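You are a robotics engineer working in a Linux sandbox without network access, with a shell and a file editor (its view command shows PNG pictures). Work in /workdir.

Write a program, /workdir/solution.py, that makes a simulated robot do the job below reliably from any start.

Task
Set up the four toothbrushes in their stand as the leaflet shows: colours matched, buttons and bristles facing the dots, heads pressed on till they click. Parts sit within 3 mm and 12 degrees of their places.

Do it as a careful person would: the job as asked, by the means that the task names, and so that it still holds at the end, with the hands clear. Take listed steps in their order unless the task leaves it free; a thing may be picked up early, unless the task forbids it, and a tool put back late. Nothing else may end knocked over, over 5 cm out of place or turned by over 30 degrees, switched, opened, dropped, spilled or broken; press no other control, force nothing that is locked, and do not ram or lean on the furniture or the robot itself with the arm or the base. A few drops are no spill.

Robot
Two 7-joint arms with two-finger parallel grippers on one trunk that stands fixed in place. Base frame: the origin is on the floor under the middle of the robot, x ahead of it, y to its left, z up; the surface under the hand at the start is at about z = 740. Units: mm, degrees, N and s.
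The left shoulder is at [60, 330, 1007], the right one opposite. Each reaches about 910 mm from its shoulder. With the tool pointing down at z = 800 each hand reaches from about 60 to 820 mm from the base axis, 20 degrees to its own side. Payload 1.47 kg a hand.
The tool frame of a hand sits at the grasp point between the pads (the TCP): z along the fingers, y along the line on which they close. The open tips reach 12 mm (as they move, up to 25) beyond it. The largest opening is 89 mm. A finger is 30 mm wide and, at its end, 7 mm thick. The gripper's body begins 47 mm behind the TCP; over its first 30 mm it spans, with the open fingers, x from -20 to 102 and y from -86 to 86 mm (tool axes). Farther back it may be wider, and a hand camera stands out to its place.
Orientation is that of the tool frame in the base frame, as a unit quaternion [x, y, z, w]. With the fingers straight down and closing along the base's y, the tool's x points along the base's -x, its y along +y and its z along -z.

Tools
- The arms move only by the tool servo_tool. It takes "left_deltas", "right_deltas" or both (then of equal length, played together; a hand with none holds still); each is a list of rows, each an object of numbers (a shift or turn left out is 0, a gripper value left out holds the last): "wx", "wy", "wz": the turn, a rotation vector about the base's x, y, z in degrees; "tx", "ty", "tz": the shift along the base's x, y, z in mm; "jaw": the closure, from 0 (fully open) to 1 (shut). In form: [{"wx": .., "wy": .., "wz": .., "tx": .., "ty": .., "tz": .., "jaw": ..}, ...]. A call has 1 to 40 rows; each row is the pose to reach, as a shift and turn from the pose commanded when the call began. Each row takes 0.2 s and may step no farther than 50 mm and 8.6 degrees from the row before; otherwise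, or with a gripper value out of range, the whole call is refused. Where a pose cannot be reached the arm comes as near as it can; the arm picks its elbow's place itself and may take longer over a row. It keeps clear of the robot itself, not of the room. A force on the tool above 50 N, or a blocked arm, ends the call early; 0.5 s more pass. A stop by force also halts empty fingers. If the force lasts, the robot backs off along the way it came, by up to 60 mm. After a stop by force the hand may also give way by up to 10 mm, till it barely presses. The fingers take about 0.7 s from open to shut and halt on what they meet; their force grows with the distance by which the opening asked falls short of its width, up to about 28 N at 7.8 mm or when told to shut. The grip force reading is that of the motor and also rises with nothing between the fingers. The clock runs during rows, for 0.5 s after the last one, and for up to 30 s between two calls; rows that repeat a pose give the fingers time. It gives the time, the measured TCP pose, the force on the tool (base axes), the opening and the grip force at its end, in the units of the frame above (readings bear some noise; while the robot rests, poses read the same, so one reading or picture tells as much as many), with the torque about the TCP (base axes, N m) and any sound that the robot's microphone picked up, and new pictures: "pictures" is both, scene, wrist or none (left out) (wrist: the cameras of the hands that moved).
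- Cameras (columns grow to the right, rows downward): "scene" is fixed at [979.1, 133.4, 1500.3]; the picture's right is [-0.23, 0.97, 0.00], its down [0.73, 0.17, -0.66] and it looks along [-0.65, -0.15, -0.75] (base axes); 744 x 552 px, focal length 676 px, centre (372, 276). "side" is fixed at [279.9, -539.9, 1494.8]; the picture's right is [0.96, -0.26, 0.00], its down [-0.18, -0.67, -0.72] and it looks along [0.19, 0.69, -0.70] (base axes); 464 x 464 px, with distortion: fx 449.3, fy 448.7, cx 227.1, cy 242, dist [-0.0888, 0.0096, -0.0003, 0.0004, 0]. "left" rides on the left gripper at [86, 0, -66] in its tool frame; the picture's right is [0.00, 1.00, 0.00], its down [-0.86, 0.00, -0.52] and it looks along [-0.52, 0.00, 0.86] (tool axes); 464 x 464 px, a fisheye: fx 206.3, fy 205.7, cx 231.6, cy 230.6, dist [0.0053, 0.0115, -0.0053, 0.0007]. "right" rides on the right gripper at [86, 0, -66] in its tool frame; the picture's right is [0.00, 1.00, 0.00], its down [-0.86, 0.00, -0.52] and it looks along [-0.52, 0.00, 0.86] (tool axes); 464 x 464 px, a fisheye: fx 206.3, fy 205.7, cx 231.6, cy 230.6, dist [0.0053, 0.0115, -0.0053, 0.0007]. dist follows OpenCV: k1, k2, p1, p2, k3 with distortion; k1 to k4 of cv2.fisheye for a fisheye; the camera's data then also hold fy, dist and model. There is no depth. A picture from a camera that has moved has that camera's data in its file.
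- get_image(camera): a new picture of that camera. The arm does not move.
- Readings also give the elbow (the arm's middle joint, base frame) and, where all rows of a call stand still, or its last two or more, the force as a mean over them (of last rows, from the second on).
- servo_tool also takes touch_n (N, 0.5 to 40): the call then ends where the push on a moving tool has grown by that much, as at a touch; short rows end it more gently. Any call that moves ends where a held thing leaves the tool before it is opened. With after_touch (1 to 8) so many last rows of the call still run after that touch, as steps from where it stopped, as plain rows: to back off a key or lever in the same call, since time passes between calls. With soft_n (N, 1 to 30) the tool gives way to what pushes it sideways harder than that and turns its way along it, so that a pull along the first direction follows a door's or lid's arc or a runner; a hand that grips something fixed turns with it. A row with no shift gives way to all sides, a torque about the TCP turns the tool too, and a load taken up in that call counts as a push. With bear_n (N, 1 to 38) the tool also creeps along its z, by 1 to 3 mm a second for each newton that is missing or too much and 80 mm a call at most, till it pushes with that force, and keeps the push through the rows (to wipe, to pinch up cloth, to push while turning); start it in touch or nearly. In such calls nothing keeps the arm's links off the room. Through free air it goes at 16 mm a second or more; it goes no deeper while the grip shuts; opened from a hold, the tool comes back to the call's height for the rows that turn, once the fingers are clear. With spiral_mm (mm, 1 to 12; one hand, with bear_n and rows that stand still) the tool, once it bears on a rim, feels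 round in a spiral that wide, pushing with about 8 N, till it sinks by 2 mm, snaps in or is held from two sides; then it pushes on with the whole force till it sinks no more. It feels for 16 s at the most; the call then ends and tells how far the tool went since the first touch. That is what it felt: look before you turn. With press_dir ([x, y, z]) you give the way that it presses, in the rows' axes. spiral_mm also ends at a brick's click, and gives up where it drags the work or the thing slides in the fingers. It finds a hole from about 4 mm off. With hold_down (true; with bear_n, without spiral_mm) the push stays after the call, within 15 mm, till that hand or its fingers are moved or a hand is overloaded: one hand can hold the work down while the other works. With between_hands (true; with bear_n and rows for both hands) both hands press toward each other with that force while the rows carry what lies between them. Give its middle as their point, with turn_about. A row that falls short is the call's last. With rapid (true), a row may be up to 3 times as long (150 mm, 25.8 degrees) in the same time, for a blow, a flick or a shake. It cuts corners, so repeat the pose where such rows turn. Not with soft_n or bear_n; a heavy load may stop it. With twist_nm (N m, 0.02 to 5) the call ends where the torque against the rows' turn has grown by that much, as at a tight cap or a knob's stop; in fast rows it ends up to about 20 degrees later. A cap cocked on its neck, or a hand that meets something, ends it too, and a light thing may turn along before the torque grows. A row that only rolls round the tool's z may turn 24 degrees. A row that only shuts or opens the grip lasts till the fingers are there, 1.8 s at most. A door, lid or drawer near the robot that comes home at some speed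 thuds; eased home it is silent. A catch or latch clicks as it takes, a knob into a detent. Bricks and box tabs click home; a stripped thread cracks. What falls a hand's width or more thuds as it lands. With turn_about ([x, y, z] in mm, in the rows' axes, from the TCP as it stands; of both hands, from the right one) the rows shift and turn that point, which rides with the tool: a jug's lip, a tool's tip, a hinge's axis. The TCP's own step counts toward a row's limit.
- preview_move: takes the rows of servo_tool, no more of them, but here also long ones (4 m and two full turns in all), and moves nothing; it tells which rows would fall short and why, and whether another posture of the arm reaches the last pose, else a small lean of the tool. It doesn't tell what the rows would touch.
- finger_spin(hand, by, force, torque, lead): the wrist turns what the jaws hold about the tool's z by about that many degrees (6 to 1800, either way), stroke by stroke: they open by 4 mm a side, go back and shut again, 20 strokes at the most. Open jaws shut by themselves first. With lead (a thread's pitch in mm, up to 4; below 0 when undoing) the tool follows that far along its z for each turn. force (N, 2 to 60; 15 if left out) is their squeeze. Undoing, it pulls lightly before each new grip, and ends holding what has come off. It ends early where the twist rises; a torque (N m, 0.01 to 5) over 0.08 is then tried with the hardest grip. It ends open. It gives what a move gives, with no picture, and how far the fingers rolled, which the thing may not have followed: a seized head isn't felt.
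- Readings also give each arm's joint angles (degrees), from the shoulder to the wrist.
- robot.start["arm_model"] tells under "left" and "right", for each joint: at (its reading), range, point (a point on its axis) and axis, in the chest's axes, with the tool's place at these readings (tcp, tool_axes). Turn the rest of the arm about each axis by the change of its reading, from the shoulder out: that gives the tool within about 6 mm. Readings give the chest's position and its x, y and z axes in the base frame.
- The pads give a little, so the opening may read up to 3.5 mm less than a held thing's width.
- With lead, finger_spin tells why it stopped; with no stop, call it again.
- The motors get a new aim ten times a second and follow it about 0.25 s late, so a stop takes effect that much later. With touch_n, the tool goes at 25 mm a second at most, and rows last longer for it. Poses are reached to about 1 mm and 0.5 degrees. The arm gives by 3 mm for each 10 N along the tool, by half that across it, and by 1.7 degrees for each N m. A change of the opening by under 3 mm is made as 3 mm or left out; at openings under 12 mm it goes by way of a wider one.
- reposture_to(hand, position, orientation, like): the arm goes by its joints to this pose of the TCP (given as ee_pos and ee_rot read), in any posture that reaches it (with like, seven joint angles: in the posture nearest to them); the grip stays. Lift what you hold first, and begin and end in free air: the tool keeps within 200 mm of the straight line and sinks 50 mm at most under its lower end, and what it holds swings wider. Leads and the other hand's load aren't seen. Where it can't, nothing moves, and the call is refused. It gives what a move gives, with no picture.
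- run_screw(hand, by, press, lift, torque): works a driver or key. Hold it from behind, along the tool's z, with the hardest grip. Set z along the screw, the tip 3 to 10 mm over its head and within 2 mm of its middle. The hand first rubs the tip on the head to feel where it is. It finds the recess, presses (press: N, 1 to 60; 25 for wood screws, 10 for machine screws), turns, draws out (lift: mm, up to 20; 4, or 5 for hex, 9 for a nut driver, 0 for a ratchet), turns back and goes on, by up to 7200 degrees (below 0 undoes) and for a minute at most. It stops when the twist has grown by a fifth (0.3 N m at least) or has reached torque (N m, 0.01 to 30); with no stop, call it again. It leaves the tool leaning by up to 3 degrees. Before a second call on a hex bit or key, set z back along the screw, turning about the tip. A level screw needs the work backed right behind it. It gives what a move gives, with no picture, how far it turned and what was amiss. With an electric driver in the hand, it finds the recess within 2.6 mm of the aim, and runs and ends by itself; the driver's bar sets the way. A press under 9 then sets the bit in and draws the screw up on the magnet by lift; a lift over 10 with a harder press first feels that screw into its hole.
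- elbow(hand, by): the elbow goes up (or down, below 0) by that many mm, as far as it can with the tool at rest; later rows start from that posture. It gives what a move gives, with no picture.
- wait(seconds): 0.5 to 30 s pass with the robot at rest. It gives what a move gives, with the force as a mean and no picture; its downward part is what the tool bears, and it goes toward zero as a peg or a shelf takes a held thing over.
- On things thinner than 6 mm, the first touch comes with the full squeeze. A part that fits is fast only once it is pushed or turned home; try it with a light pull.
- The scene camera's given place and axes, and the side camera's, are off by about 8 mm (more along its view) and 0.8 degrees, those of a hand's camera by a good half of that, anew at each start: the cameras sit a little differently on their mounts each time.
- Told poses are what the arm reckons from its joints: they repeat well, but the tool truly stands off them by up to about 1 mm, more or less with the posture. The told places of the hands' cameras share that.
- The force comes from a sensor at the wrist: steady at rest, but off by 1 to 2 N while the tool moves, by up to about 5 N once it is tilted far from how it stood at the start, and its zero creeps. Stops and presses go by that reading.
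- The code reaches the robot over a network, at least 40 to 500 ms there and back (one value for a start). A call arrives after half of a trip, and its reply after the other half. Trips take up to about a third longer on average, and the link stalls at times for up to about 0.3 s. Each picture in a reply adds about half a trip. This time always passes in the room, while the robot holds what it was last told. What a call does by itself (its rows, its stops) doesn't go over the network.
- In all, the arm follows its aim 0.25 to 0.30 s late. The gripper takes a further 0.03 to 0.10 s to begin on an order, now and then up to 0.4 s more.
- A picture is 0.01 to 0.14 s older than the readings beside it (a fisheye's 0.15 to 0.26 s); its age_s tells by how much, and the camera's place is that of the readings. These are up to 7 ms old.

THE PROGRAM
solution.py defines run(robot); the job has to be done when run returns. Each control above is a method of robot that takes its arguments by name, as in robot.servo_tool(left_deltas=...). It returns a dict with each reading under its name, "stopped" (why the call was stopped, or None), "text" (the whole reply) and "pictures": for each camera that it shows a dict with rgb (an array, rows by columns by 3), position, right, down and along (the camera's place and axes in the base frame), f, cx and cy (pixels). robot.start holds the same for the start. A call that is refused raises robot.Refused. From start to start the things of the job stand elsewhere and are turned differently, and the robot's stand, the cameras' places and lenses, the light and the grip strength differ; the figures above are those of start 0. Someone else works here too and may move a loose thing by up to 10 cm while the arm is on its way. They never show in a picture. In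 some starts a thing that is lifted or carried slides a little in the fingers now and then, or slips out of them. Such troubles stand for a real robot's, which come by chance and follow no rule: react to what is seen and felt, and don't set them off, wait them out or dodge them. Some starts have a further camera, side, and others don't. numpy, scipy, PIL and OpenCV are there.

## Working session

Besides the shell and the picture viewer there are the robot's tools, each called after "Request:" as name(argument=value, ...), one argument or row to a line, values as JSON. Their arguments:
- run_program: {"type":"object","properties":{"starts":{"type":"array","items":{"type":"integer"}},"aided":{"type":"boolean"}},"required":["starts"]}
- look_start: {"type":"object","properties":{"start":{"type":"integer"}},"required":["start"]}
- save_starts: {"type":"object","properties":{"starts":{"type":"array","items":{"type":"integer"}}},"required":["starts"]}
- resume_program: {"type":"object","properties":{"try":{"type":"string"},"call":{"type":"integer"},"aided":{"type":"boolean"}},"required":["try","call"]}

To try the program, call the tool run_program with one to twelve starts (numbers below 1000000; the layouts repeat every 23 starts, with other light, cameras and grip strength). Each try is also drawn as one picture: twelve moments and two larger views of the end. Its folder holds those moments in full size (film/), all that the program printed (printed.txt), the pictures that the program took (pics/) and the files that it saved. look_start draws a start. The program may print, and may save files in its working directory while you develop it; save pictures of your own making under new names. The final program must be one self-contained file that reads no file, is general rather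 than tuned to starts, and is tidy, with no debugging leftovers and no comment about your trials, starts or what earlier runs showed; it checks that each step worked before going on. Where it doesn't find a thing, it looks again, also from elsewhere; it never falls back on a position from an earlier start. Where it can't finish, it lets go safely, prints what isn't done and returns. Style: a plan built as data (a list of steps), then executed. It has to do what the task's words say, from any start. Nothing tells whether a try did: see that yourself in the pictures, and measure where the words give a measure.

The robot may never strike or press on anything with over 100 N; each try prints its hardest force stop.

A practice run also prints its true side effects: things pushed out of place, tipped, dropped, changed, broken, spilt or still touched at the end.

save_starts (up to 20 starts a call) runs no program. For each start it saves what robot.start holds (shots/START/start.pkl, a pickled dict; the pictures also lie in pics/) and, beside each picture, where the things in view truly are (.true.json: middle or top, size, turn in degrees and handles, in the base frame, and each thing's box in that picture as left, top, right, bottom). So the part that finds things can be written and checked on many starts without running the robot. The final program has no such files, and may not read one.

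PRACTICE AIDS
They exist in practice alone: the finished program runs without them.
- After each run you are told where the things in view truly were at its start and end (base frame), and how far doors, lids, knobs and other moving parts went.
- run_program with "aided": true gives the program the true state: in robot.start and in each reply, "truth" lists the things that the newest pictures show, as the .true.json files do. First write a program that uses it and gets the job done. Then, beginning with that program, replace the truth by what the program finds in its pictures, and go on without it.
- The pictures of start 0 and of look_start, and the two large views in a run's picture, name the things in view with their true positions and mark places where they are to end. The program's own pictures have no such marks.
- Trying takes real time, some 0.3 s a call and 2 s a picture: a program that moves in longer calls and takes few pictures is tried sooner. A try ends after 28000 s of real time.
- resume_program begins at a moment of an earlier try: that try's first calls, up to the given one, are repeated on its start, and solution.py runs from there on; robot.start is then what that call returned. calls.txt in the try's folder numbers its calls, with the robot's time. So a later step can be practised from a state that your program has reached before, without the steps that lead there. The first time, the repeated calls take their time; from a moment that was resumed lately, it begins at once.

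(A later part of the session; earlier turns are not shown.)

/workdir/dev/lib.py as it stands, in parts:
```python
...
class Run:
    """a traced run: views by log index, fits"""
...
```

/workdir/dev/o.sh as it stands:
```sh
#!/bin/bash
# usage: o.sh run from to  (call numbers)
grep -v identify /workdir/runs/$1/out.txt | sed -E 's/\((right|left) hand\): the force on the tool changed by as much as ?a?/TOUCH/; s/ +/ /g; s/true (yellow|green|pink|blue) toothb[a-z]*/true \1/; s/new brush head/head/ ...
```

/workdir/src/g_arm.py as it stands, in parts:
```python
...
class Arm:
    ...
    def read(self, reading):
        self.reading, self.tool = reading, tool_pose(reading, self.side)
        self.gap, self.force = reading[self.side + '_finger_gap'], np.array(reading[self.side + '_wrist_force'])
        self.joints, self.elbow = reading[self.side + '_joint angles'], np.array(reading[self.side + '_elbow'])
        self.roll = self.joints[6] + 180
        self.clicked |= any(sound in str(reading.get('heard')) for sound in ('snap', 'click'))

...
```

Request:
run_program(
  starts=[0,1,2],
  aided=true,
)

```text
start 0: the program ran to its end; ended at 552 s after 256 calls; force stops 0; side effects: none; picture: runs/013_start0/film.png
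truly, at the start (base frame, mm): toothbrush stand middle [525.0, 32.0, 770.0], turned -93.0 degrees; blue toothbrush handle middle [417.0, 162.0, 818.0], turned -68.0 degrees; blue marker ring middle [544.0, -189.0, 764.0], turned -93.0 degrees; pink toothbrush handle middle [576.0, 240.0, 818.0], turned -123.0 degrees; pink marker ring middle [479.0, -186.0, 764.0], turned -93.0 degrees; green toothbrush handle middle [508.0, 188.0, 818.0], turned -93.0 degrees; green marker ring middle [547.0, -130.0, 764.0], turned -93.0 degrees; yellow toothbrush handle middle [446.0, 246.0, 818.0], turned -43.0 degrees; yellow marker ring middle [482.0, -126.0, 764.0], turned -93.0 degrees; new brush head middle [399.0, 48.0, 789.0], turned -93.0 degrees; new brush head middle [396.0, -18.0, 789.0], turned -58.0 degrees; new brush head middle [393.0, -81.0, 789.0], turned -118.0 degrees; new brush head middle [389.0, -147.0, 789.0], turned -78.0 degrees; grey work board middle [480.0, 24.0, 753.0], turned -93.0 degrees
truly, at the end (base frame, mm): toothbrush stand middle [525.0, 32.0, 770.0], turned -93.0 degrees; blue toothbrush handle middle [536.0, 109.0, 828.0], turned -93.0 degrees; blue marker ring middle [535.0, 109.0, 870.0], turned 42.0 degrees; pink toothbrush handle middle [533.0, 57.0, 828.0], turned -93.0 degrees; pink marker ring middle [533.0, 57.0, 870.0], turned 76.0 degrees; green toothbrush handle middle [530.0, 5.0, 828.0], turned -98.0 degrees; green marker ring middle [530.0, 5.0, 870.0], turned 7.0 degrees; yellow toothbrush handle middle [527.0, -46.0, 828.0], turned -93.0 degrees; yellow marker ring middle [527.0, -46.0, 870.0], turned 3.0 degrees; new brush head middle [525.0, -46.0, 911.0], turned -92.0 degrees; new brush head middle [528.0, 5.0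, 911.0], turned -90.0 degrees; new brush head middle [531.0, 57.0, 911.0], turned -77.0 degrees; new brush head middle [533.0, 109.0, 911.0], turned -92.0 degrees; boat funnel middle [495.0, 635.0, 762.0], turned -90.0 degrees; boat funnel middle [495.0, 690.0, 762.0], turned -90.0 degrees
the button of the yellow handle is not to be seen
taps Ha1 Ha1 Ha1 Ha1 Ri1 Ri1 Ri1 Ri1 He1 He1 He1 He1
yaws b0 p0 g-5 y0 n1 n3 n16 n1

start 1: the program ran to its end; ended at 950 s after 301 calls; force stops 0; side effects: none; picture: runs/013_start1/film.png
truly, at the start (base frame, mm): toothbrush stand middle [695.0, -47.0, 770.0], turned 149.0 degrees; blue toothbrush handle middle [568.0, 117.0, 818.0], turned -63.0 degrees; blue marker ring middle [725.0, -223.0, 764.0], turned -88.0 degrees; pink toothbrush handle middle [719.0, 208.0, 818.0], turned -118.0 degrees; pink marker ring middle [660.0, -225.0, 764.0], turned -88.0 degrees; green toothbrush handle middle [656.0, 150.0, 818.0], turned -88.0 degrees; green marker ring middle [723.0, -163.0, 764.0], turned -88.0 degrees; yellow toothbrush handle middle [589.0, 203.0, 818.0], turned -38.0 degrees; yellow marker ring middle [658.0, -165.0, 764.0], turned -88.0 degrees; new brush head middle [560.0, 2.0, 789.0], turned -88.0 degrees; new brush head middle [562.0, -65.0, 789.0], turned -53.0 degrees; new brush head middle [565.0, -127.0, 789.0], turned -113.0 degrees; new brush head middle [567.0, -194.0, 789.0], turned -73.0 degrees
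truly, at the end (base frame, mm): toothbrush stand middle [695.0, -47.0, 770.0], turned 149.0 degrees; blue toothbrush handle middle [759.0, -92.0, 828.0], turned 149.0 degrees; blue marker ring middle [725.0, -223.0, 764.0], turned -88.0 degrees; pink toothbrush handle middle [714.0, -67.0, 828.0], turned 160.0 degrees; pink marker ring middle [660.0, -225.0, 764.0], turned -88.0 degrees; green toothbrush handle middle [702.0, -44.0, 838.0], turned 155.0 degrees; green marker ring middle [723.0, -163.0, 764.0], turned -88.0 degrees; yellow toothbrush handle middle [624.0, -12.0, 828.0], turned 149.0 degrees; yellow marker ring middle [658.0, -165.0, 764.0], turned -88.0 degrees; new brush head middle [560.0, 2.0, 789.0], turned -88.0 degrees; new brush head middle [562.0, -65.0, 789.0], turned -53.0 degrees; new brush head middle [564.0, -127.0, 789.0], turned -113.0 degrees; new brush head middle [567.0, -194.0, 789.0], turned -73.0 degrees; funnel crown middle [565.0, 611.0, 746.0], turned -90.0 degrees; boat funnel middle [645.0, 535.0, 762.0], turned -90.0 degrees; boat funnel middle [645.0, 590.0, 762.0], turned -90.0 degrees
the button of the blue handle is not to be seen
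the button of the blue handle is not to be seen
the button of the blue handle is not to be seen
the button of the blue handle is not to be seen
the button of the blue handle is not to be seen
the button of the blue handle is not to be seen
the button of the blue handle is not to be seen
the stand is not to be seen
the button of the pink handle is not to be seen
the button of the pink handle is not to be seen
the button of the pink handle is not to be seen
the button of the pink handle is not to be seen
the stand is not to be seen
the button of the pink handle is not to be seen
the button of the green handle is not to be seen
the green handle does not face the dots
the green handle does not go on
the green handle is not in its place
no grasp brings the green handle to its place
no grasp brings the green handle to its place
no grasp brings the green handle to its place
no grasp brings the green handle to its place
the stand is not to be seen
the stand is not to be seen
the stand is not to be seen
the stand is not to be seen
the stand is not to be seen
the stand is not to be seen
the stand is not to be seen
not done: check handle blue
not done: check handle pink
not done: put handle green
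not done: check handle green
not done: check handle yellow
not done: put ring blue
not done: put ring pink
not done: put ring green
not done: put ring yellow
not done: put head blue
not done: click head blue
not done: put head pink
not done: click head pink
not done: put head green
not done: click head green
not done: put head yellow
not done: click head yellow
taps Ha1 Ha2 Ha1 Ha14 Ha1 Ha1
yaws b0 p11 g6 y0

start 2: the program crashed; ended at 243 s after 94 calls; force stops 0; side effects: none; picture: runs/013_start2/film.png
truly, at the start (base frame, mm): toothbrush stand middle [634.0, -41.0, 770.0], turned -133.0 degrees; blue toothbrush handle middle [539.0, 126.0, 818.0], turned -71.0 degrees; blue marker ring middle [645.0, -233.0, 764.0], turned -96.0 degrees; pink toothbrush handle middle [702.0, 193.0, 818.0], turned -126.0 degrees; pink marker ring middle [580.0, -226.0, 764.0], turned -96.0 degrees; green toothbrush handle middle [632.0, 146.0, 818.0], turned -96.0 degrees; green marker ring middle [652.0, -173.0, 764.0], turned -96.0 degrees; yellow toothbrush handle middle [573.0, 208.0, 818.0], turned -46.0 degrees; yellow marker ring middle [587.0, -166.0, 764.0], turned -96.0 degrees; new brush head middle [514.0, 13.0, 789.0], turned -96.0 degrees; new brush head middle [507.0, -53.0, 789.0], turned -61.0 degrees; new brush head middle [500.0, -115.0, 789.0], turned -121.0 degrees; new brush head middle [493.0, -181.0, 789.0], turned -81.0 degrees; grey work board middle [594.0, -16.0, 753.0], turned -96.0 degrees
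truly, at the end (base frame, mm): toothbrush stand middle [634.0, -41.0, 770.0], turned -133.0 degrees; blue toothbrush handle middle [692.0, 12.0, 828.0], turned -134.0 degrees; blue marker ring middle [645.0, -233.0, 764.0], turned -96.0 degrees; pink toothbrush handle middle [656.0, -26.0, 828.0], turned -137.0 degrees; pink marker ring middle [580.0, -226.0, 764.0], turned -96.0 degrees; green toothbrush handle middle [621.0, -64.0, 828.0], turned -135.0 degrees; green marker ring middle [652.0, -173.0, 764.0], turned -96.0 degrees; yellow toothbrush handle middle [523.0, -164.0, 763.0], turned 173.0 degrees; yellow marker ring middle [587.0, -166.0, 764.0], turned -96.0 degrees; new brush head middle [514.0, 13.0, 789.0], turned -96.0 degrees; new brush head middle [507.0, -53.0, 789.0], turned -61.0 degrees; new brush head middle [500.0, -114.0, 790.0], turned -142.0 degrees; new brush head middle [494.0, -181.0, 790.0], turned -86.0 degrees; grey work board middle [594.0, -16.0, 753.0], turned -96.0 degrees; toothbrush leaflet middle [906.0, -24.0, 873.0], turned -100.0 degrees
the pink handle does not face the dots
the pink handle does not face the dots
the yellow handle has left the fingers
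taps Ha1 Ha1 Ha1 Ha1 Ha1
yaws b-1 p-4 g-2
Traceback (most recent call last):
  File "solution.py", line 1497, in carry_out
    getattr(self, step.action)(step)
    ~~~~~~~~~~~~~~~~~~~~~~~~~~^^^^^^
  File "solution.py", line 1427, in put
    self.give(step.slot)
    ~~~~~~~~~^^^^^^^^^^^
  File "solution.py", line 1406, in give
    seat = self.line_up(part, slot)
  File "solution.py", line 1361, in line_up
    arm.travel(over, self.room(), look=True)
    ~~~~~~~~~~^^^^^^^^^^^^^^^^^^^^^^^^^^^^^^
  File "solution.py", line 970, in travel
    self.follow([tool for leg in legs for tool in (*leg, leg[-1])] + [goal], gap, rest=2 * look, look=look)
    ~~~~~~~~~~~^^^^^^^^^^^^^^^^^^^^^^^^^^^^^^^^^^^^^^^^^^^^^^^^^^^^^^^^^^^^^^^^^^^^^^^^^^^^^^^^^^^^^^^^^^^^
  File "solution.py", line 929, in follow
    raise Mishap(f'the {self.load} has left the fingers')
<run_path>.Mishap: the yellow handle has left the fingers

During handling of the above exception, another exception occurred:

Traceback (most recent call last):
  File "solution.py", line 1576, in run
    try: _run(robot)
         ~~~~^^^^^^^
  File "solution.py", line 1507, in run
    job.carry_out(plan)
    ~~~~~~~~~~~~~^^^^^^
  File "solution.py", line 1500, in carry_out
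    self.recover()
    ~~~~~~~~~~~~^^
  File "solution.py", line 1553, in _w
    r=old(self,*a,**k)
  File "solution.py", line 1482, in recover
    arm.follow([arm.aim], gap=36)
    ~~~~~~~~~~^^^^^^^^^^^^^^^^^^^
  File "solution.py", line 933, in follow
    raise Mishap(f'the {self.side} arm did not get through')
<run_path>.Mishap: the left arm did not get through
```

```bash
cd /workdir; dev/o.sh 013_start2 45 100
```

```text
45 l t138 travel/use [399.6 430.4 1060.0 -0.1 0.2 70.2] F[0.0 -0.1 0.0] g49.9 
46 r t139 travel/take [399.5 -430.1 1059.5 -0.1 -0.1 -70.0] F[0.1 -0.1 0.5] g49.7 
47 r t143 travel/take [651.7 -27.8 936.1 3.9 -6.9 -148.4] F[0.2 0.2 0.5] g49.7 
 measure HANDLE [656.1 -26.0 760.6] yaw122 lean0.0 d[-0.1 0.1 -0.7][0.0 0.0 0.0] m0.72 s0.80 true pink [656 -26] yaw129 tilt0 z[762 894]
48 r t144 take/put [653.0 -27.5 927.4 3.9 -6.9 -148.4] F[-0.1 0.0 0.4] g49.7 
49 r t147 take/put [653.4 -27.4 873.0 3.9 -6.9 -148.4] F[0.2 0.1 0.4] g49.7 
 measure HANDLE [655.6 -26.3 759.7] yaw122 lean0.0 d[0.0 0.5 -1.0][0.0 0.0 0.0] m0.80 s0.83 true pink [656 -26] yaw129 tilt0 z[762 894]
50 r t148 take/put [652.4 -28.0 873.4 3.9 -6.9 -148.4] F[0.2 0.1 0.2] g49.7 
51 r t150 take/put [652.3 -28.0 873.5 4.0 -6.9 -148.4] F[0.2 0.3 0.3] g20.7 
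52 r t151 take/put [653.2 -28.4 909.1 3.8 -6.8 -148.4] F[-0.1 0.2 -0.7] g20.7 held [656.3 -26.8 795.3]
53 r t153 travel/line_up [653.8 -29.3 932.7 5.5 -5.7 -133.1] F[0.0 0.3 -0.6] g20.5 held [656.8 -26.9 818.9]
 measure_grip HANDLE [657.4 -26.5 817.0] yaw137 lean0.3 d[0.6 0.0 -1.9][0.0 0.0 -0.0] m0.86 s0.92 true pink [657 -27] yaw144 tilt0 z[818 950]
 measure_stand STAND_TOP [634.2 -41.4 787.2] yaw137 lean0.0 d[-0.2 -0.5 0.5][0.0 0.0 0.1] m0.95 s0.95 true stand [634 -41] yaw137 tilt0 z[752 788]
54 r t155 line_up/give [652.9 -29.3 913.3 5.5 -5.7 -133.1] F[-0.4 0.2 -0.7] g20.5 held [656.3 -26.5 797.6]
 measure_grip HANDLE [656.5 -26.6 797.5] yaw137 lean0.3 d[0.5 0.0 -2.0][0.0 0.0 -0.0] m0.84 s0.91 true pink [656 -27] yaw144 tilt0 z[799 931]
 measure_stand STAND_TOP [634.4 -41.2 787.8] yaw137 lean0.0 d[0.0 -0.3 0.6][0.0 0.0 0.1] m0.96 s0.96 true stand [634 -41] yaw137 tilt0 z[752 788]
 seat [656.5 -26.1 761.8] cost 1.1 tilt 8 spin 270
55 r t156 home_in/feel_in [653.9 -29.3 908.7 5.6 -5.8 -132.6] F[0.0 -0.1 -0.3] g20.5 held [657.4 -26.5 792.9]
56 r t157 home_in/feel_in [654.0 -29.3 906.0 5.5 -5.7 -132.6] F[-0.2 0.0 -0.4] g20.5 held [657.3 -26.6 790.2]
57 r t160 home_in/feel_in [653.6 -29.1 876.6 5.6 -5.7 -132.6] F[0.0 0.1 2.3] g20.5 held [656.8 -26.2 760.8]
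58 r t161 let_go/give [653.4 -29.0 874.9 5.6 -5.7 -132.6] F[-0.4 0.2 0.3] g32.4 
59 r t162 let_go/give [653.1 -29.3 936.7 5.6 -5.7 -132.6] F[-0.1 0.3 0.3] g32.4 
 measure_handle SEATED_HANDLE [656.6 -26.5 760.4] yaw137 lean0.0 d[-0.0 0.4 -0.4][0.0 0.0 -0.0] m0.82 s0.83 true pink [657 -26] yaw144 tilt0 z[762 894]
60 r t165 travel/look_from [583.8 -50.8 925.6 0.0 -0.0 -120.2] F[-0.2 0.2 0.2] g49.7 
 measure_handle SEATED_HANDLE [656.7 -26.3 760.7] yaw147 lean0.0 d[0.1 -0.2 0.2][0.0 0.0 9.3] m0.83 s0.76 true pink [657 -26] yaw144 tilt0 z[762 894]
 measure_handle SEATED_HANDLE [656.7 -26.3 760.7] yaw149 lean0.0 d[-0.0 -0.0 -0.0][0.0 0.0 2.2] m0.83 s0.76 true pink [657 -26] yaw144 tilt0 z[762 894]
 front True
!! recover <run_path>.Mishap: the pink handle does not face the dots
== take pink handle slot 1
61 r t168 travel/take [654.7 -29.2 935.8 6.7 -4.1 -121.1] F[-0.3 0.1 0.5] g49.7 
 measure HANDLE [656.6 -26.1 760.1] yaw149 lean0.0 d[0.1 0.4 -0.5][0.0 0.0 0.0] m0.60 s0.82 true pink [657 -26] yaw144 tilt0 z[762 894]
62 r t168 take/put [654.8 -29.0 927.0 6.7 -4.1 -121.1] F[0.0 0.1 0.5] g49.7 
63 r t172 take/put [655.1 -29.0 872.5 6.7 -4.1 -121.1] F[-0.4 0.2 0.5] g49.7 
 measure HANDLE [656.6 -26.3 760.1] yaw149 lean0.0 d[-0.1 0.1 -0.1][0.0 0.0 0.0] m0.87 s0.83 true pink [657 -26] yaw144 tilt0 z[762 894]
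64 r t173 take/put [655.1 -29.0 872.6 6.8 -4.2 -121.1] F[-0.4 0.4 0.4] g20.7 
65 r t174 take/put [654.3 -29.4 908.9 6.7 -4.1 -121.1] F[-0.2 0.1 -0.6] g20.7 held [655.8 -27.1 796.4]
66 r t176 travel/line_up [653.9 -28.6 932.7 5.9 -5.3 -132.5] F[-0.3 0.1 -0.4] g20.7 held [655.8 -26.4 820.2]
 measure_grip HANDLE [656.4 -26.1 820.8] yaw138 lean0.1 d[0.4 -0.0 0.6][-0.0 0.0 -0.0] m0.88 s0.93 true pink [656 -26] yaw133 tilt0 z[822 954]
 measure_stand STAND_TOP [633.9 -41.4 787.8] yaw137 lean0.0 d[0.3 0.5 -0.0][0.0 0.0 -0.2] m0.95 s0.95 true stand [634 -41] yaw137 tilt0 z[752 788]
67 r t178 line_up/give [654.0 -29.9 910.0 5.9 -5.4 -133.0] F[0.0 0.0 -0.3] g20.7 held [656.3 -27.2 798.1]
 measure_grip HANDLE [656.5 -27.4 797.9] yaw137 lean0.1 d[0.4 -0.0 0.4][-0.0 0.0 -0.0] m0.87 s0.92 true pink [656 -28] yaw133 tilt0 z[799 931]
 measure_stand STAND_TOP [634.3 -41.3 788.1] yaw137 lean0.0 d[-0.2 -0.3 0.3][0.0 0.0 0.0] m0.96 s0.96 true stand [634 -41] yaw137 tilt0 z[752 788]
 seat [656.3 -26.3 762.1] cost 1.2 tilt 8 spin 270
68 r t179 home_in/feel_in [653.7 -28.4 905.7 5.9 -5.4 -133.0] F[-0.2 0.3 -0.3] g20.7 held [656.0 -25.8 793.6]
69 r t180 home_in/feel_in [653.8 -28.1 903.1 5.9 -5.4 -133.0] F[0.1 0.4 -0.1] g20.7 held [656.1 -25.5 791.0]
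70 r t183 home_in/feel_in [654.2 -28.4 872.5 5.9 -5.4 -133.0] F[-0.3 0.2 2.0] g20.7 held [656.5 -25.8 760.4]
71 r t184 let_go/give [653.7 -28.6 871.0 5.9 -5.4 -132.8] F[0.1 0.2 0.4] g32.9 
72 r t186 let_go/give [653.4 -28.9 934.0 5.9 -5.4 -133.0] F[0.0 0.3 0.2] g32.9 
 measure_handle SEATED_HANDLE [655.9 -26.3 760.0] yaw137 lean0.0 d[0.1 0.8 -0.5][0.0 0.0 -0.0] m0.84 s0.81 true pink [656 -26] yaw133 tilt0 z[762 894]
73 r t189 travel/look_from [582.9 -50.7 925.6 -0.3 -0.0 -120.2] F[0.1 -0.1 0.0] g49.7 
 measure_handle SEATED_HANDLE [656.6 -26.3 760.0] yaw136 lean0.0 d[-0.5 -0.5 0.1][0.0 0.0 -1.4] m0.85 s0.78 true pink [656 -26] yaw133 tilt0 z[762 894]
 measure_handle SEATED_HANDLE [656.6 -26.3 760.0] yaw135 lean0.0 d[-0.0 -0.0 -0.0][0.0 0.0 -0.2] m0.84 s0.78 true pink [656 -26] yaw133 tilt0 z[762 894]
 front True
== take green handle slot 2
74 r t192 travel/use [399.5 -430.4 1060.6 0.2 0.0 -70.0] F[0.2 0.4 0.2] g49.7 
75 l t197 travel/take [627.6 146.2 925.3 -0.5 -8.1 177.2] F[-0.1 0.0 0.1] g49.9 
 measure HANDLE [631.9 146.0 750.5] yaw177 lean0.0 d[0.0 0.0 -0.0][0.0 0.0 0.0] m0.87 s0.82 true green [632 146] yaw174 tilt0 z[752 884]
76 l t198 take/put [627.7 146.4 916.9 -0.5 -8.1 177.2] F[0.0 0.0 0.1] g49.9 
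77 l t201 take/put [628.3 145.9 863.4 -0.5 -8.1 177.2] F[0.1 0.1 0.1] g49.9 
 measure HANDLE [631.7 146.1 750.1] yaw177 lean0.0 d[0.3 -0.1 -0.5][0.0 0.0 0.0] m0.90 s0.89 true green [632 146] yaw174 tilt0 z[752 884]
78 l t202 take/put [628.1 145.9 863.2 -0.5 -8.1 177.2] F[-0.1 0.1 0.2] g25.5 
79 l t204 take/put [628.4 146.1 899.4 -0.5 -8.1 177.2] F[0.2 -0.1 -0.8] g25.5 held [632.0 145.9 786.3]
80 l t208 travel/line_up [618.0 -61.8 933.4 -5.9 -6.0 137.7] F[0.1 0.1 -0.7] g25.3 held [620.7 -64.8 820.3]
 measure_grip HANDLE [620.7 -64.7 820.1] yaw137 lean0.4 d[-0.3 0.0 -0.2][0.0 -0.0 0.0] m0.84 s0.90 true green [621 -64] yaw134 tilt0 z[822 955]
 measure_stand STAND_TOP [633.8 -41.7 787.2] yaw137 lean0.0 d[0.1 0.6 -0.9][0.0 0.0 0.1] m0.89 s0.94 true stand [634 -41] yaw137 tilt0 z[752 788]
81 l t210 line_up/give [618.0 -62.8 910.8 -5.9 -6.0 137.7] F[-0.1 0.0 -0.8] g25.3 held [620.4 -65.6 797.5]
 measure_grip HANDLE [620.7 -65.7 797.6] yaw137 lean0.4 d[-0.3 0.0 -0.1][0.0 -0.0 0.0] m0.81 s0.91 true green [621 -65] yaw134 tilt0 z[800 932]
 measure_stand STAND_TOP [633.9 -41.7 786.8] yaw137 lean0.0 d[-0.1 -0.0 -0.3][0.0 0.0 -0.1] m0.87 s0.96 true stand [634 -41] yaw137 tilt0 z[752 788]
 seat [620.7 -64.9 760.8] cost 5.5 tilt 8 spin 180
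82 l t211 home_in/feel_in [618.4 -62.9 905.4 -5.9 -6.0 137.7] F[-0.1 0.1 -0.7] g25.3 held [620.9 -65.7 792.2]
83 l t212 home_in/feel_in [618.3 -62.9 902.7 -5.9 -6.0 137.7] F[-0.1 -0.1 -0.6] g25.3 held [620.8 -65.7 789.5]
84 l t215 home_in/feel_in [618.5 -62.6 873.0 -5.9 -6.1 137.7] F[0.0 -0.1 0.5] g25.5 TOUCH held [621.2 -65.5 759.8]
85 l t216 let_go/give [618.5 -62.6 873.0 -5.9 -6.1 137.7] F[0.0 0.0 0.0] g37.3 
86 l t218 let_go/give [617.7 -62.5 934.8 -5.9 -6.1 137.7] F[0.0 0.0 0.1] g37.3 
 measure_handle SEATED_HANDLE [620.9 -64.5 759.6] yaw137 lean0.0 d[0.9 -0.5 -0.2][0.0 0.0 0.0] m0.76 s0.78 true green [621 -64] yaw134 tilt0 z[762 894]
87 l t223 travel/look_from [533.0 -78.1 915.2 -6.9 -9.8 -120.0] F[-0.1 0.0 -0.1] g50.4 
 measure_handle SEATED_HANDLE [621.3 -64.0 759.4] yaw135 lean0.0 d[-0.0 -0.6 -0.1][0.0 0.0 -2.9] m0.80 s0.83 true green [621 -64] yaw134 tilt0 z[762 894]
 measure_handle SEATED_HANDLE [621.3 -64.0 759.5] yaw134 lean0.0 d[0.1 -0.0 0.1][0.0 0.0 -0.2] m0.80 s0.83 true green [621 -64] yaw134 tilt0 z[762 894]
 front True
== take yellow handle slot 3
88 l t229 travel/take [572.1 208.1 925.6 0.1 -0.0 134.9] F[-0.1 -0.2 0.1] g50.4 
 measure HANDLE [574.0 206.9 751.7] yaw-135 lean0.0 d[0.0 0.6 0.4][0.0 0.0 -0.0] m0.78 s0.87 true yellow [573 208] yaw-136 tilt0 z[752 884]
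89 l t230 take/put [574.0 207.4 917.3 0.0 0.1 134.8] F[0.0 -0.1 0.0] g50.4 
90 l t233 take/put [573.9 206.9 863.6 0.1 -0.0 134.8] F[-0.2 -0.1 0.2] g50.4 
 measure HANDLE [573.7 207.1 751.0] yaw-135 lean0.0 d[0.1 -0.4 -0.7][0.0 0.0 -0.0] m0.85 s0.91 true yellow [573 208] yaw-136 tilt0 z[752 884]
91 l t235 take/put [574.0 206.9 863.8 0.1 -0.0 134.8] F[-0.1 0.0 0.2] g20.7 
92 l t236 take/put [573.9 207.1 900.5 0.1 -0.0 134.9] F[-0.1 -0.2 0.1] g19.6 held [573.7 207.4 787.7]
93 l t241 travel/line_up [585.3 -103.9 936.3 -0.2 -0.6 47.3] F[0.4 -0.3 6.6] g5.3 held [586.5 -104.1 823.5]
!! recover <run_path>.Mishap: the yellow handle has left the fingers
94 l t244 recover/run [585.1 -103.8 936.3 -0.2 -0.5 47.3] F[0.0 0.0 0.1] g36.1 
```

View /workdir/runs/013_start2/film.png

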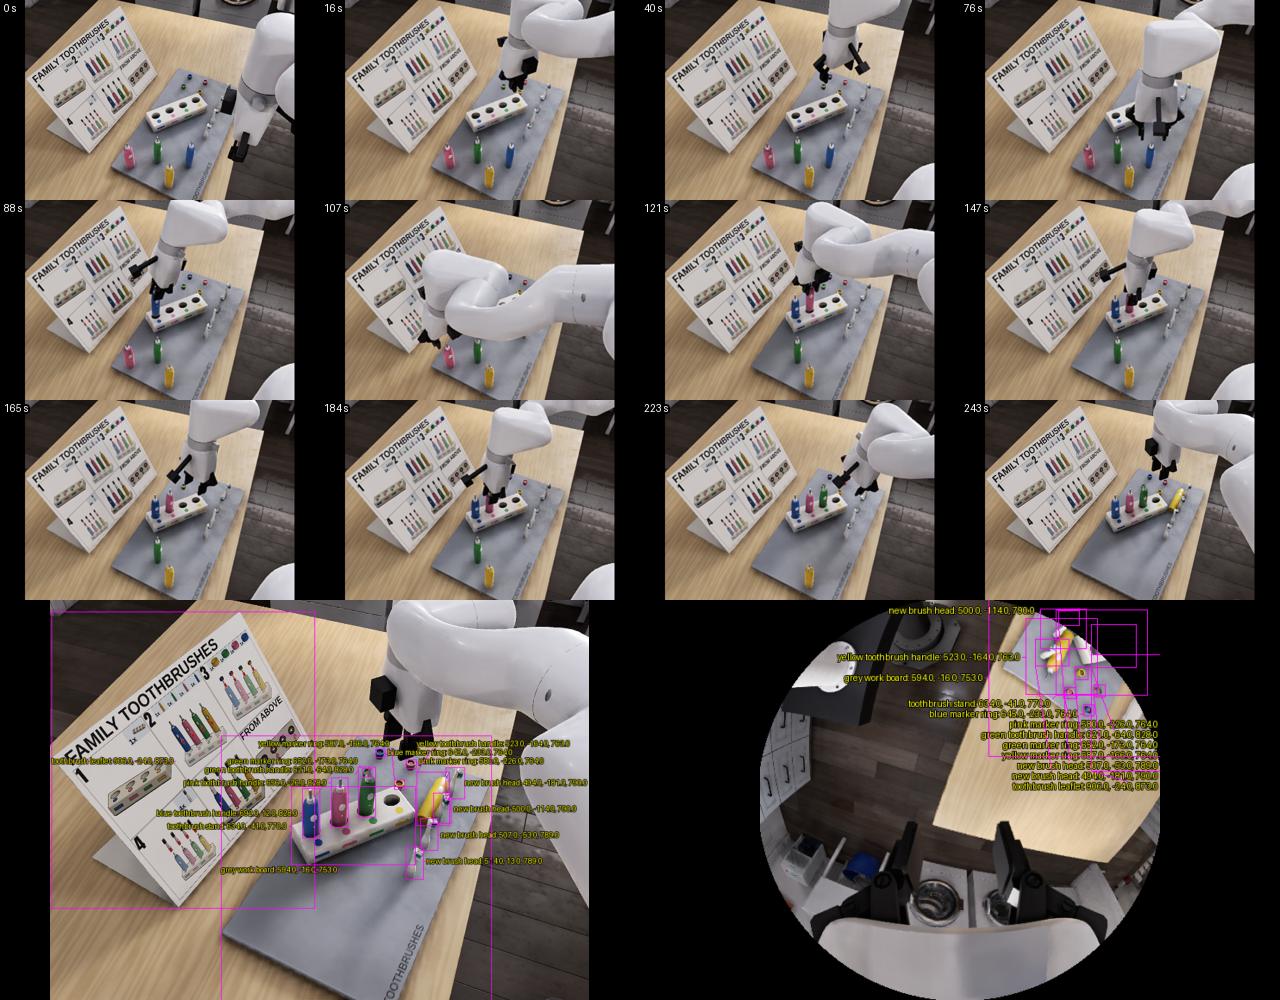

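```bash
cd /workdir && dev/o.sh 013_start1 14 42 | cut -c1-150; cat > dev/t1.py <<'E'
exec(open('/workdir/dev/lib.py').read())
R=Run('013_start2')
for i in (89,90,91,92,93):
    o=R.L[i][1]; print(i,R.L[i][0],[ (t['centre'],t['tilt'],t['foot_top_z']) for t in o.get('truth',[]) if 'yellow tooth' in t['name']], o['left_gripper_force'], o['text'][:200] if i>90 else '')
E
python3 dev/t1.py
```

```text
14 r t51 travel/look_at [666.1 -88.3 957.3 -0.1 -0.2 -76.0] F[0.6 -0.2 0.4] g44.9 
15 r t55 travel/look_at [569.5 -182.9 957.2 0.2 -0.3 -14.7] F[0.5 -0.1 0.1] g88.8 
 measure_stand STAND_TOP [694.4 -46.8 786.8] yaw59 lean0.0 d[0.4 -0.8 -0.7][0.0 0.0 1.4] m0.94 s0.98 true stand [695 -47] yaw59 tilt0 z[752 788]
== take blue handle slot 0
16 r t80 travel/take [571.8 108.2 925.4 21.3 11.3 -62.4] F[0.2 -0.1 0.1] g49.7 
 measure HANDLE [567.2 117.1 750.7] yaw-152 lean0.0 d[-0.1 0.1 -0.2][0.0 0.0 0.0] m0.77 s0.89 true blue [568 117] yaw-153 tilt0 z[752 884]
17 r t82 take/put [571.8 108.2 916.6 21.3 11.3 -62.3] F[0.1 -0.5 0.1] g49.7 
18 r t85 take/put [571.6 108.1 862.9 21.3 11.3 -62.4] F[0.4 -0.1 0.4] g49.7 
 measure HANDLE [567.2 117.1 750.6] yaw-152 lean0.0 d[-0.0 0.0 -0.1][0.0 0.0 0.0] m0.84 s0.89 true blue [568 117] yaw-153 tilt0 z[752 884]
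19 r t87 take/put [571.7 108.0 863.1 21.3 11.3 -62.3] F[0.4 -0.3 0.4] g20.8 
20 r t89 take/put [572.0 107.8 899.2 21.2 11.2 -62.4] F[0.3 -0.2 -0.7] g20.8 held [567.4 116.6 786.7]
21 r t96 travel/line_up [749.3 -86.5 931.5 -12.1 -21.0 149.8] F[0.3 -0.1 -0.1] g20.8 held [758.4 -91.8 819.0]
 measure_grip HANDLE [758.6 -92.1 819.9] yaw60 lean0.1 d[0.5 -0.0 0.8][0.0 -0.0 -0.0] m0.76 s0.83 true blue [758 -91] yaw59 tilt0 z[820 953]
 measure_stand STAND_TOP [694.6 -47.1 788.2] yaw59 lean0.0 d[-0.2 -0.3 1.4][0.0 0.0 0.0] m0.91 s0.96 true stand [695 -47] yaw59 tilt0 z[752 788]
22 r t98 line_up/give [749.4 -86.8 909.8 -12.1 -21.0 149.8] F[0.6 0.1 -0.5] g20.8 held [758.9 -92.4 798.2]
 measure_grip HANDLE [758.5 -92.3 797.7] yaw60 lean0.1 d[0.4 -0.0 0.4][-0.0 -0.0 0.0] m0.73 s0.88 true blue [758 -92] yaw59 tilt0 z[799 931]
 measure_stand STAND_TOP [694.9 -47.3 789.1] yaw59 lean0.0 d[0.0 -0.4 0.9][0.0 0.0 -0.0] m0.94 s0.97 true stand [695 -47] yaw59 tilt0 z[752 788]
 seat [759.0 -92.2 763.1] cost 5.5 tilt 24 spin 270
23 r t99 home_in/feel_in [749.4 -86.7 906.0 -12.1 -21.0 149.8] F[0.5 0.2 -0.4] g20.8 held [758.8 -92.2 793.9]
24 r t100 home_in/feel_in [749.5 -86.8 903.6 -12.1 -21.0 149.8] F[0.3 0.2 -0.5] g20.8 held [758.9 -92.3 791.5]
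25 r t103 home_in/feel_in [750.5 -86.8 873.1 -12.1 -21.0 149.8] F[0.3 -0.1 0.5] g20.8 held [759.9 -92.3 761.0]
26 r t105 let_go/give [750.4 -86.6 872.2 -12.3 -20.9 149.3] F[0.4 0.0 0.3] g32.4 
27 r t107 let_go/give [750.4 -86.6 934.1 -12.3 -20.9 149.3] F[0.2 -0.1 0.3] g32.4 
 measure_handle SEATED_HANDLE [759.3 -92.0 760.8] yaw60 lean0.0 d[-0.0 0.6 -0.2][0.0 0.0 -0.0] m0.62 s0.86 true blue [759 -92] yaw59 tilt0 z[762 894]
28 r t110 travel/look_from [688.2 -47.8 914.9 4.0 -11.4 179.9] F[0.4 -0.2 0.0] g49.7 
 measure_handle SEATED_HANDLE [759.5 -91.9 760.7] yaw52 lean0.0 d[0.2 -0.1 -0.1][0.0 0.0 -8.2] m0.68 s0.84 true blue [759 -92] yaw59 tilt0 z[762 894]
 measure_handle SEATED_HANDLE [759.5 -91.8 760.8] yaw45 lean0.0 d[-0.0 0.0 0.1][0.0 0.0 8.1] m0.68 s0.84 true blue [759 -92] yaw59 tilt0 z[762 894]
 front False
29 r t113 travel/look_from [680.5 -75.3 911.3 4.1 -11.1 135.1] F[0.0 0.1 0.3] g49.7 
 measure_handle SEATED_HANDLE [759.5 -91.9 759.8] yaw45 lean0.0 d[-0.1 -0.1 -0.9][0.0 0.0 -0.0] m0.79 s0.85 true blue [759 -92] yaw59 tilt0 z[762 894]
 measure_handle SEATED_HANDLE [759.2 -92.4 760.6] yaw15 lean0.0 d[-0.4 -0.3 0.8][0.0 0.0 -0.0] m0.81 s0.87 true blue [759 -92] yaw59 tilt0 z[762 894]
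 front False
30 r t115 travel/look_from [680.3 -75.4 910.8 4.1 -11.1 135.1] F[0.5 -0.2 0.4] g49.7 
31 r t120 travel/look_from [689.6 -126.9 908.7 3.8 -11.4 -120.0] F[0.3 -0.1 0.5] g49.7 
 measure_handle SEATED_HANDLE [759.7 -91.8 759.4] yaw15 lean0.0 d[0.6 0.4 -1.2][0.0 0.0 -0.0] m0.65 s0.79 true blue [759 -92] yaw59 tilt0 z[762 894]
 measure_handle SEATED_HANDLE [760.0 -92.0 758.7] yaw-135 lean0.0 d[-0.0 0.4 -0.8][0.0 0.0 0.0] m0.71 s0.88 true blue [759 -92] yaw59 tilt0 z[762 894]
 front False
32 r t123 travel/look_from [714.2 -145.6 915.5 3.9 -11.4 -179.9] F[0.2 -0.3 0.1] g49.7 
 measure_handle SEATED_HANDLE [758.7 -91.3 759.5] yaw-135 lean0.0 d[0.4 -1.4 0.8][0.0 0.0 0.0] m0.75 s0.84 true blue [759 -92] yaw59 tilt0 z[762 894]
 measure_handle SEATED_HANDLE [758.8 -91.5 760.2] yaw30 lean0.0 d[-0.1 -0.2 0.7][0.0 0.0 0.0] m0.76 s0.85 true blue [759 -92] yaw59 tilt0 z[762 894]
 front False
33 r t130 travel/look_at [637.3 -30.4 989.7 0.2 0.1 -16.1] F[0.3 -0.4 0.3] g49.7 
 measure_stand STAND_TOP [693.7 -46.5 788.5] yaw59 lean0.0 d[0.4 -1.2 -0.6][0.0 0.0 -0.6] m0.91 s0.97 true stand [695 -47] yaw59 tilt0 z[752 788]
!! recover <run_path>.Mishap: the button of the blue handle is not to be seen
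34 r t136 travel/look_from [682.7 -67.3 911.2 3.9 -11.4 -164.9] F[0.4 -0.4 0.2] g49.7 
 measure_handle SEATED_HANDLE [759.4 -92.1 760.1] yaw30 lean0.0 d[0.9 -2.2 0.5][0.0 0.0 -0.0] m0.70 s0.80 true blue [759 -92] yaw59 tilt0 z[762 894]
 measure_handle SEATED_HANDLE [759.4 -91.9 760.3] yaw47 lean0.0 d[0.1 0.2 0.3][0.0 0.0 2.0] m0.72 s0.81 true blue [759 -92] yaw59 tilt0 z[762 894]
 front False
35 r t140 travel/look_from [680.0 -74.7 910.5 3.7 -11.4 135.0] F[0.4 -0.3 0.2] g49.7 
 measure_handle SEATED_HANDLE [759.6 -91.8 759.4] yaw47 lean0.0 d[0.2 -0.1 -0.9][0.0 0.0 -0.0] m0.80 s0.85 true blue [759 -92] yaw59 tilt0 z[762 894]
 measure_handle SEATED_HANDLE [759.3 -92.2 760.2] yaw92 lean0.0 d[-0.4 0.3 0.7][0.0 0.0 0.0] m0.81 s0.87 true blue [759 -92] yaw59 tilt0 z[762 894]
 front False
36 r t145 travel/look_from [688.4 -133.7 909.6 4.2 -11.1 -104.9] F[0.4 -0.3 0.2] g49.7 
 measure_handle SEATED_HANDLE [759.8 -91.6 759.2] yaw77 lean0.0 d[0.6 -0.6 -0.9][0.0 0.0 -14.2] m0.77 s0.80 true blue [759 -92] yaw59 tilt0 z[762 894]
 measure_handle SEATED_HANDLE [760.0 -91.8 758.8] yaw62 lean0.0 d[-0.1 -0.2 -0.5][0.0 0.0 0.0] m0.78 s0.81 true blue [759 -92] yaw59 tilt0 z[762 894]
 front False
37 r t148 travel/look_from [716.4 -151.6 911.1 4.2 -11.3 -149.9] F[0.3 -0.4 0.0] g49.7 
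 measure_handle SEATED_HANDLE [759.1 -91.2 758.7] yaw62 lean0.0 d[0.2 1.0 -0.0][0.0 0.0 0.0] m0.66 s0.89 true blue [759 -92] yaw59 tilt0 z[762 894]
 measure_handle SEATED_HANDLE [759.0 -91.4 758.8] yaw47 lean0.0 d[-0.2 -0.0 0.1][0.0 0.0 0.0] m0.68 s0.90 true blue [759 -92] yaw59 tilt0 z[762 894]
 front False
38 r t154 travel/look_at [635.4 -30.6 988.9 0.1 0.5 -15.7] F[0.2 -0.5 0.4] g49.7 
 measure_stand STAND_TOP [693.8 -46.9 788.0] yaw59 lean0.0 d[0.2 -1.5 -0.6][0.0 0.0 -0.6] m0.90 s0.96 true stand [695 -47] yaw59 tilt0 z[752 788]
!! recover <run_path>.Mishap: the button of the blue handle is not to be seen
39 r t160 travel/look_from [681.8 -65.4 910.1 4.0 -11.3 -165.1] F[0.4 -0.5 0.5] g49.7 
 measure_handle SEATED_HANDLE [759.5 -92.5 759.0] yaw50 lean0.0 d[-0.3 -0.7 0.7][0.0 0.0 2.7] m0.72 s0.81 true blue [759 -92] yaw59 tilt0 z[762 894]
 measure_handle SEATED_HANDLE [759.4 -92.4 759.7] yaw35 lean0.0 d[0.0 0.1 0.7][0.0 0.0 0.0] m0.71 s0.81 true blue [759 -92] yaw59 tilt0 z[762 894]
 front False
40 r t164 travel/look_from [681.5 -77.2 909.8 3.9 -11.5 135.0] F[0.3 -0.4 0.3] g49.7 
 measure_handle SEATED_HANDLE [759.4 -91.8 759.4] yaw35 lean0.0 d[0.3 0.5 -0.2][0.0 0.0 0.0] m0.80 s0.86 true blue [759 -92] yaw59 tilt0 z[762 894]
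 measure_handle SEATED_HANDLE [759.2 -92.2 760.1] yaw20 lean0.0 d[-0.3 -0.3 0.6][0.0 0.0 0.0] m0.81 s0.87 true blue [759 -92] yaw59 tilt0 z[762 894]
 front False
41 r t169 travel/look_from [689.0 -125.3 908.5 4.1 -11.4 -119.9] F[0.4 -0.3 0.0] g49.7 
 measure_handle SEATED_HANDLE [759.7 -91.9 758.9] yaw20 lean0.0 d[0.6 0.1 -1.1][0.0 0.0 0.0] m0.68 s0.81 true blue [759 -92] yaw59 tilt0 z[762 894]
 measure_handle SEATED_HANDLE [759.8 -92.0 758.5] yaw50 lean0.0 d[-0.1 -0.2 -0.4][0.0 0.0 0.0] m0.73 s0.85 true blue [759 -92] yaw59 tilt0 z[762 894]
 front False
42 r t172 travel/look_from [718.6 -153.4 911.4 4.0 -11.4 -150.1] F[0.3 -0.5 0.3] g49.7 
 measure_handle SEATED_HANDLE [758.5 -91.1 758.6] yaw50 lean0.0 d[-0.1 1.5 0.1][0.0 0.0 0.0] m0.69 s0.89 true blue [759 -92] yaw59 tilt0 z[762 894]
 measure_handle SEATED_HANDLE [758.5 -91.1 758.6] yaw50 lean0.0 d[-0.0 -0.0 0.1][0.0 0.0 0.0] m0.69 s0.89 true blue [759 -92] yaw59 tilt0 z[762 894]
 front False
89 take/put [([573.0, 208.0, 818.0], 0, [752.0, 884.0])] 0.0 
90 take/put [([573.0, 208.0, 818.0], 0, [752.0, 884.0])] 28.2 
91 take/put [([573.0, 208.0, 819.0], 0, [753.0, 885.0])] 0.1 t: 235.9
left_ee_pos: [573.9, 207.1, 900.5]
left_ee_rot: [0.924, -0.384, 0.0, -0.001]
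left_wrist_force: [-0.1, -0.2, 0.1]
left_moment: [0.03, -0.03, 0.0]
left_finger_gap: 19.6
left_gripper_force: 0.1

92 travel/line_up [([589.0, -97.0, 854.0], 5, [787.0, 921.0])] 26.3 t: 241.4
left_ee_pos: [585.3, -103.9, 936.3]
left_ee_rot: [-0.401, 0.916, -0.004, 0.004]
left_wrist_force: [0.4, -0.3, 6.6]
left_mean force: [0.32, -0.29, 5.93]
left_moment: [0.04, 0.0, 0.0]
left_fing
93 recover/run [([521.0, -164.0, 763.0], 90, [752.0, 775.0])] 0.1 t: 243.5
left_ee_pos: [585.1, -103.8, 936.3]
left_ee_rot: [-0.401, 0.916, -0.003, 0.003]
left_wrist_force: [0.0, 0.0, 0.1]
left_mean force: [-0.05, 0.01, 0.31]
left_moment: [0.0, -0.01, 0.0]
left_fing
```

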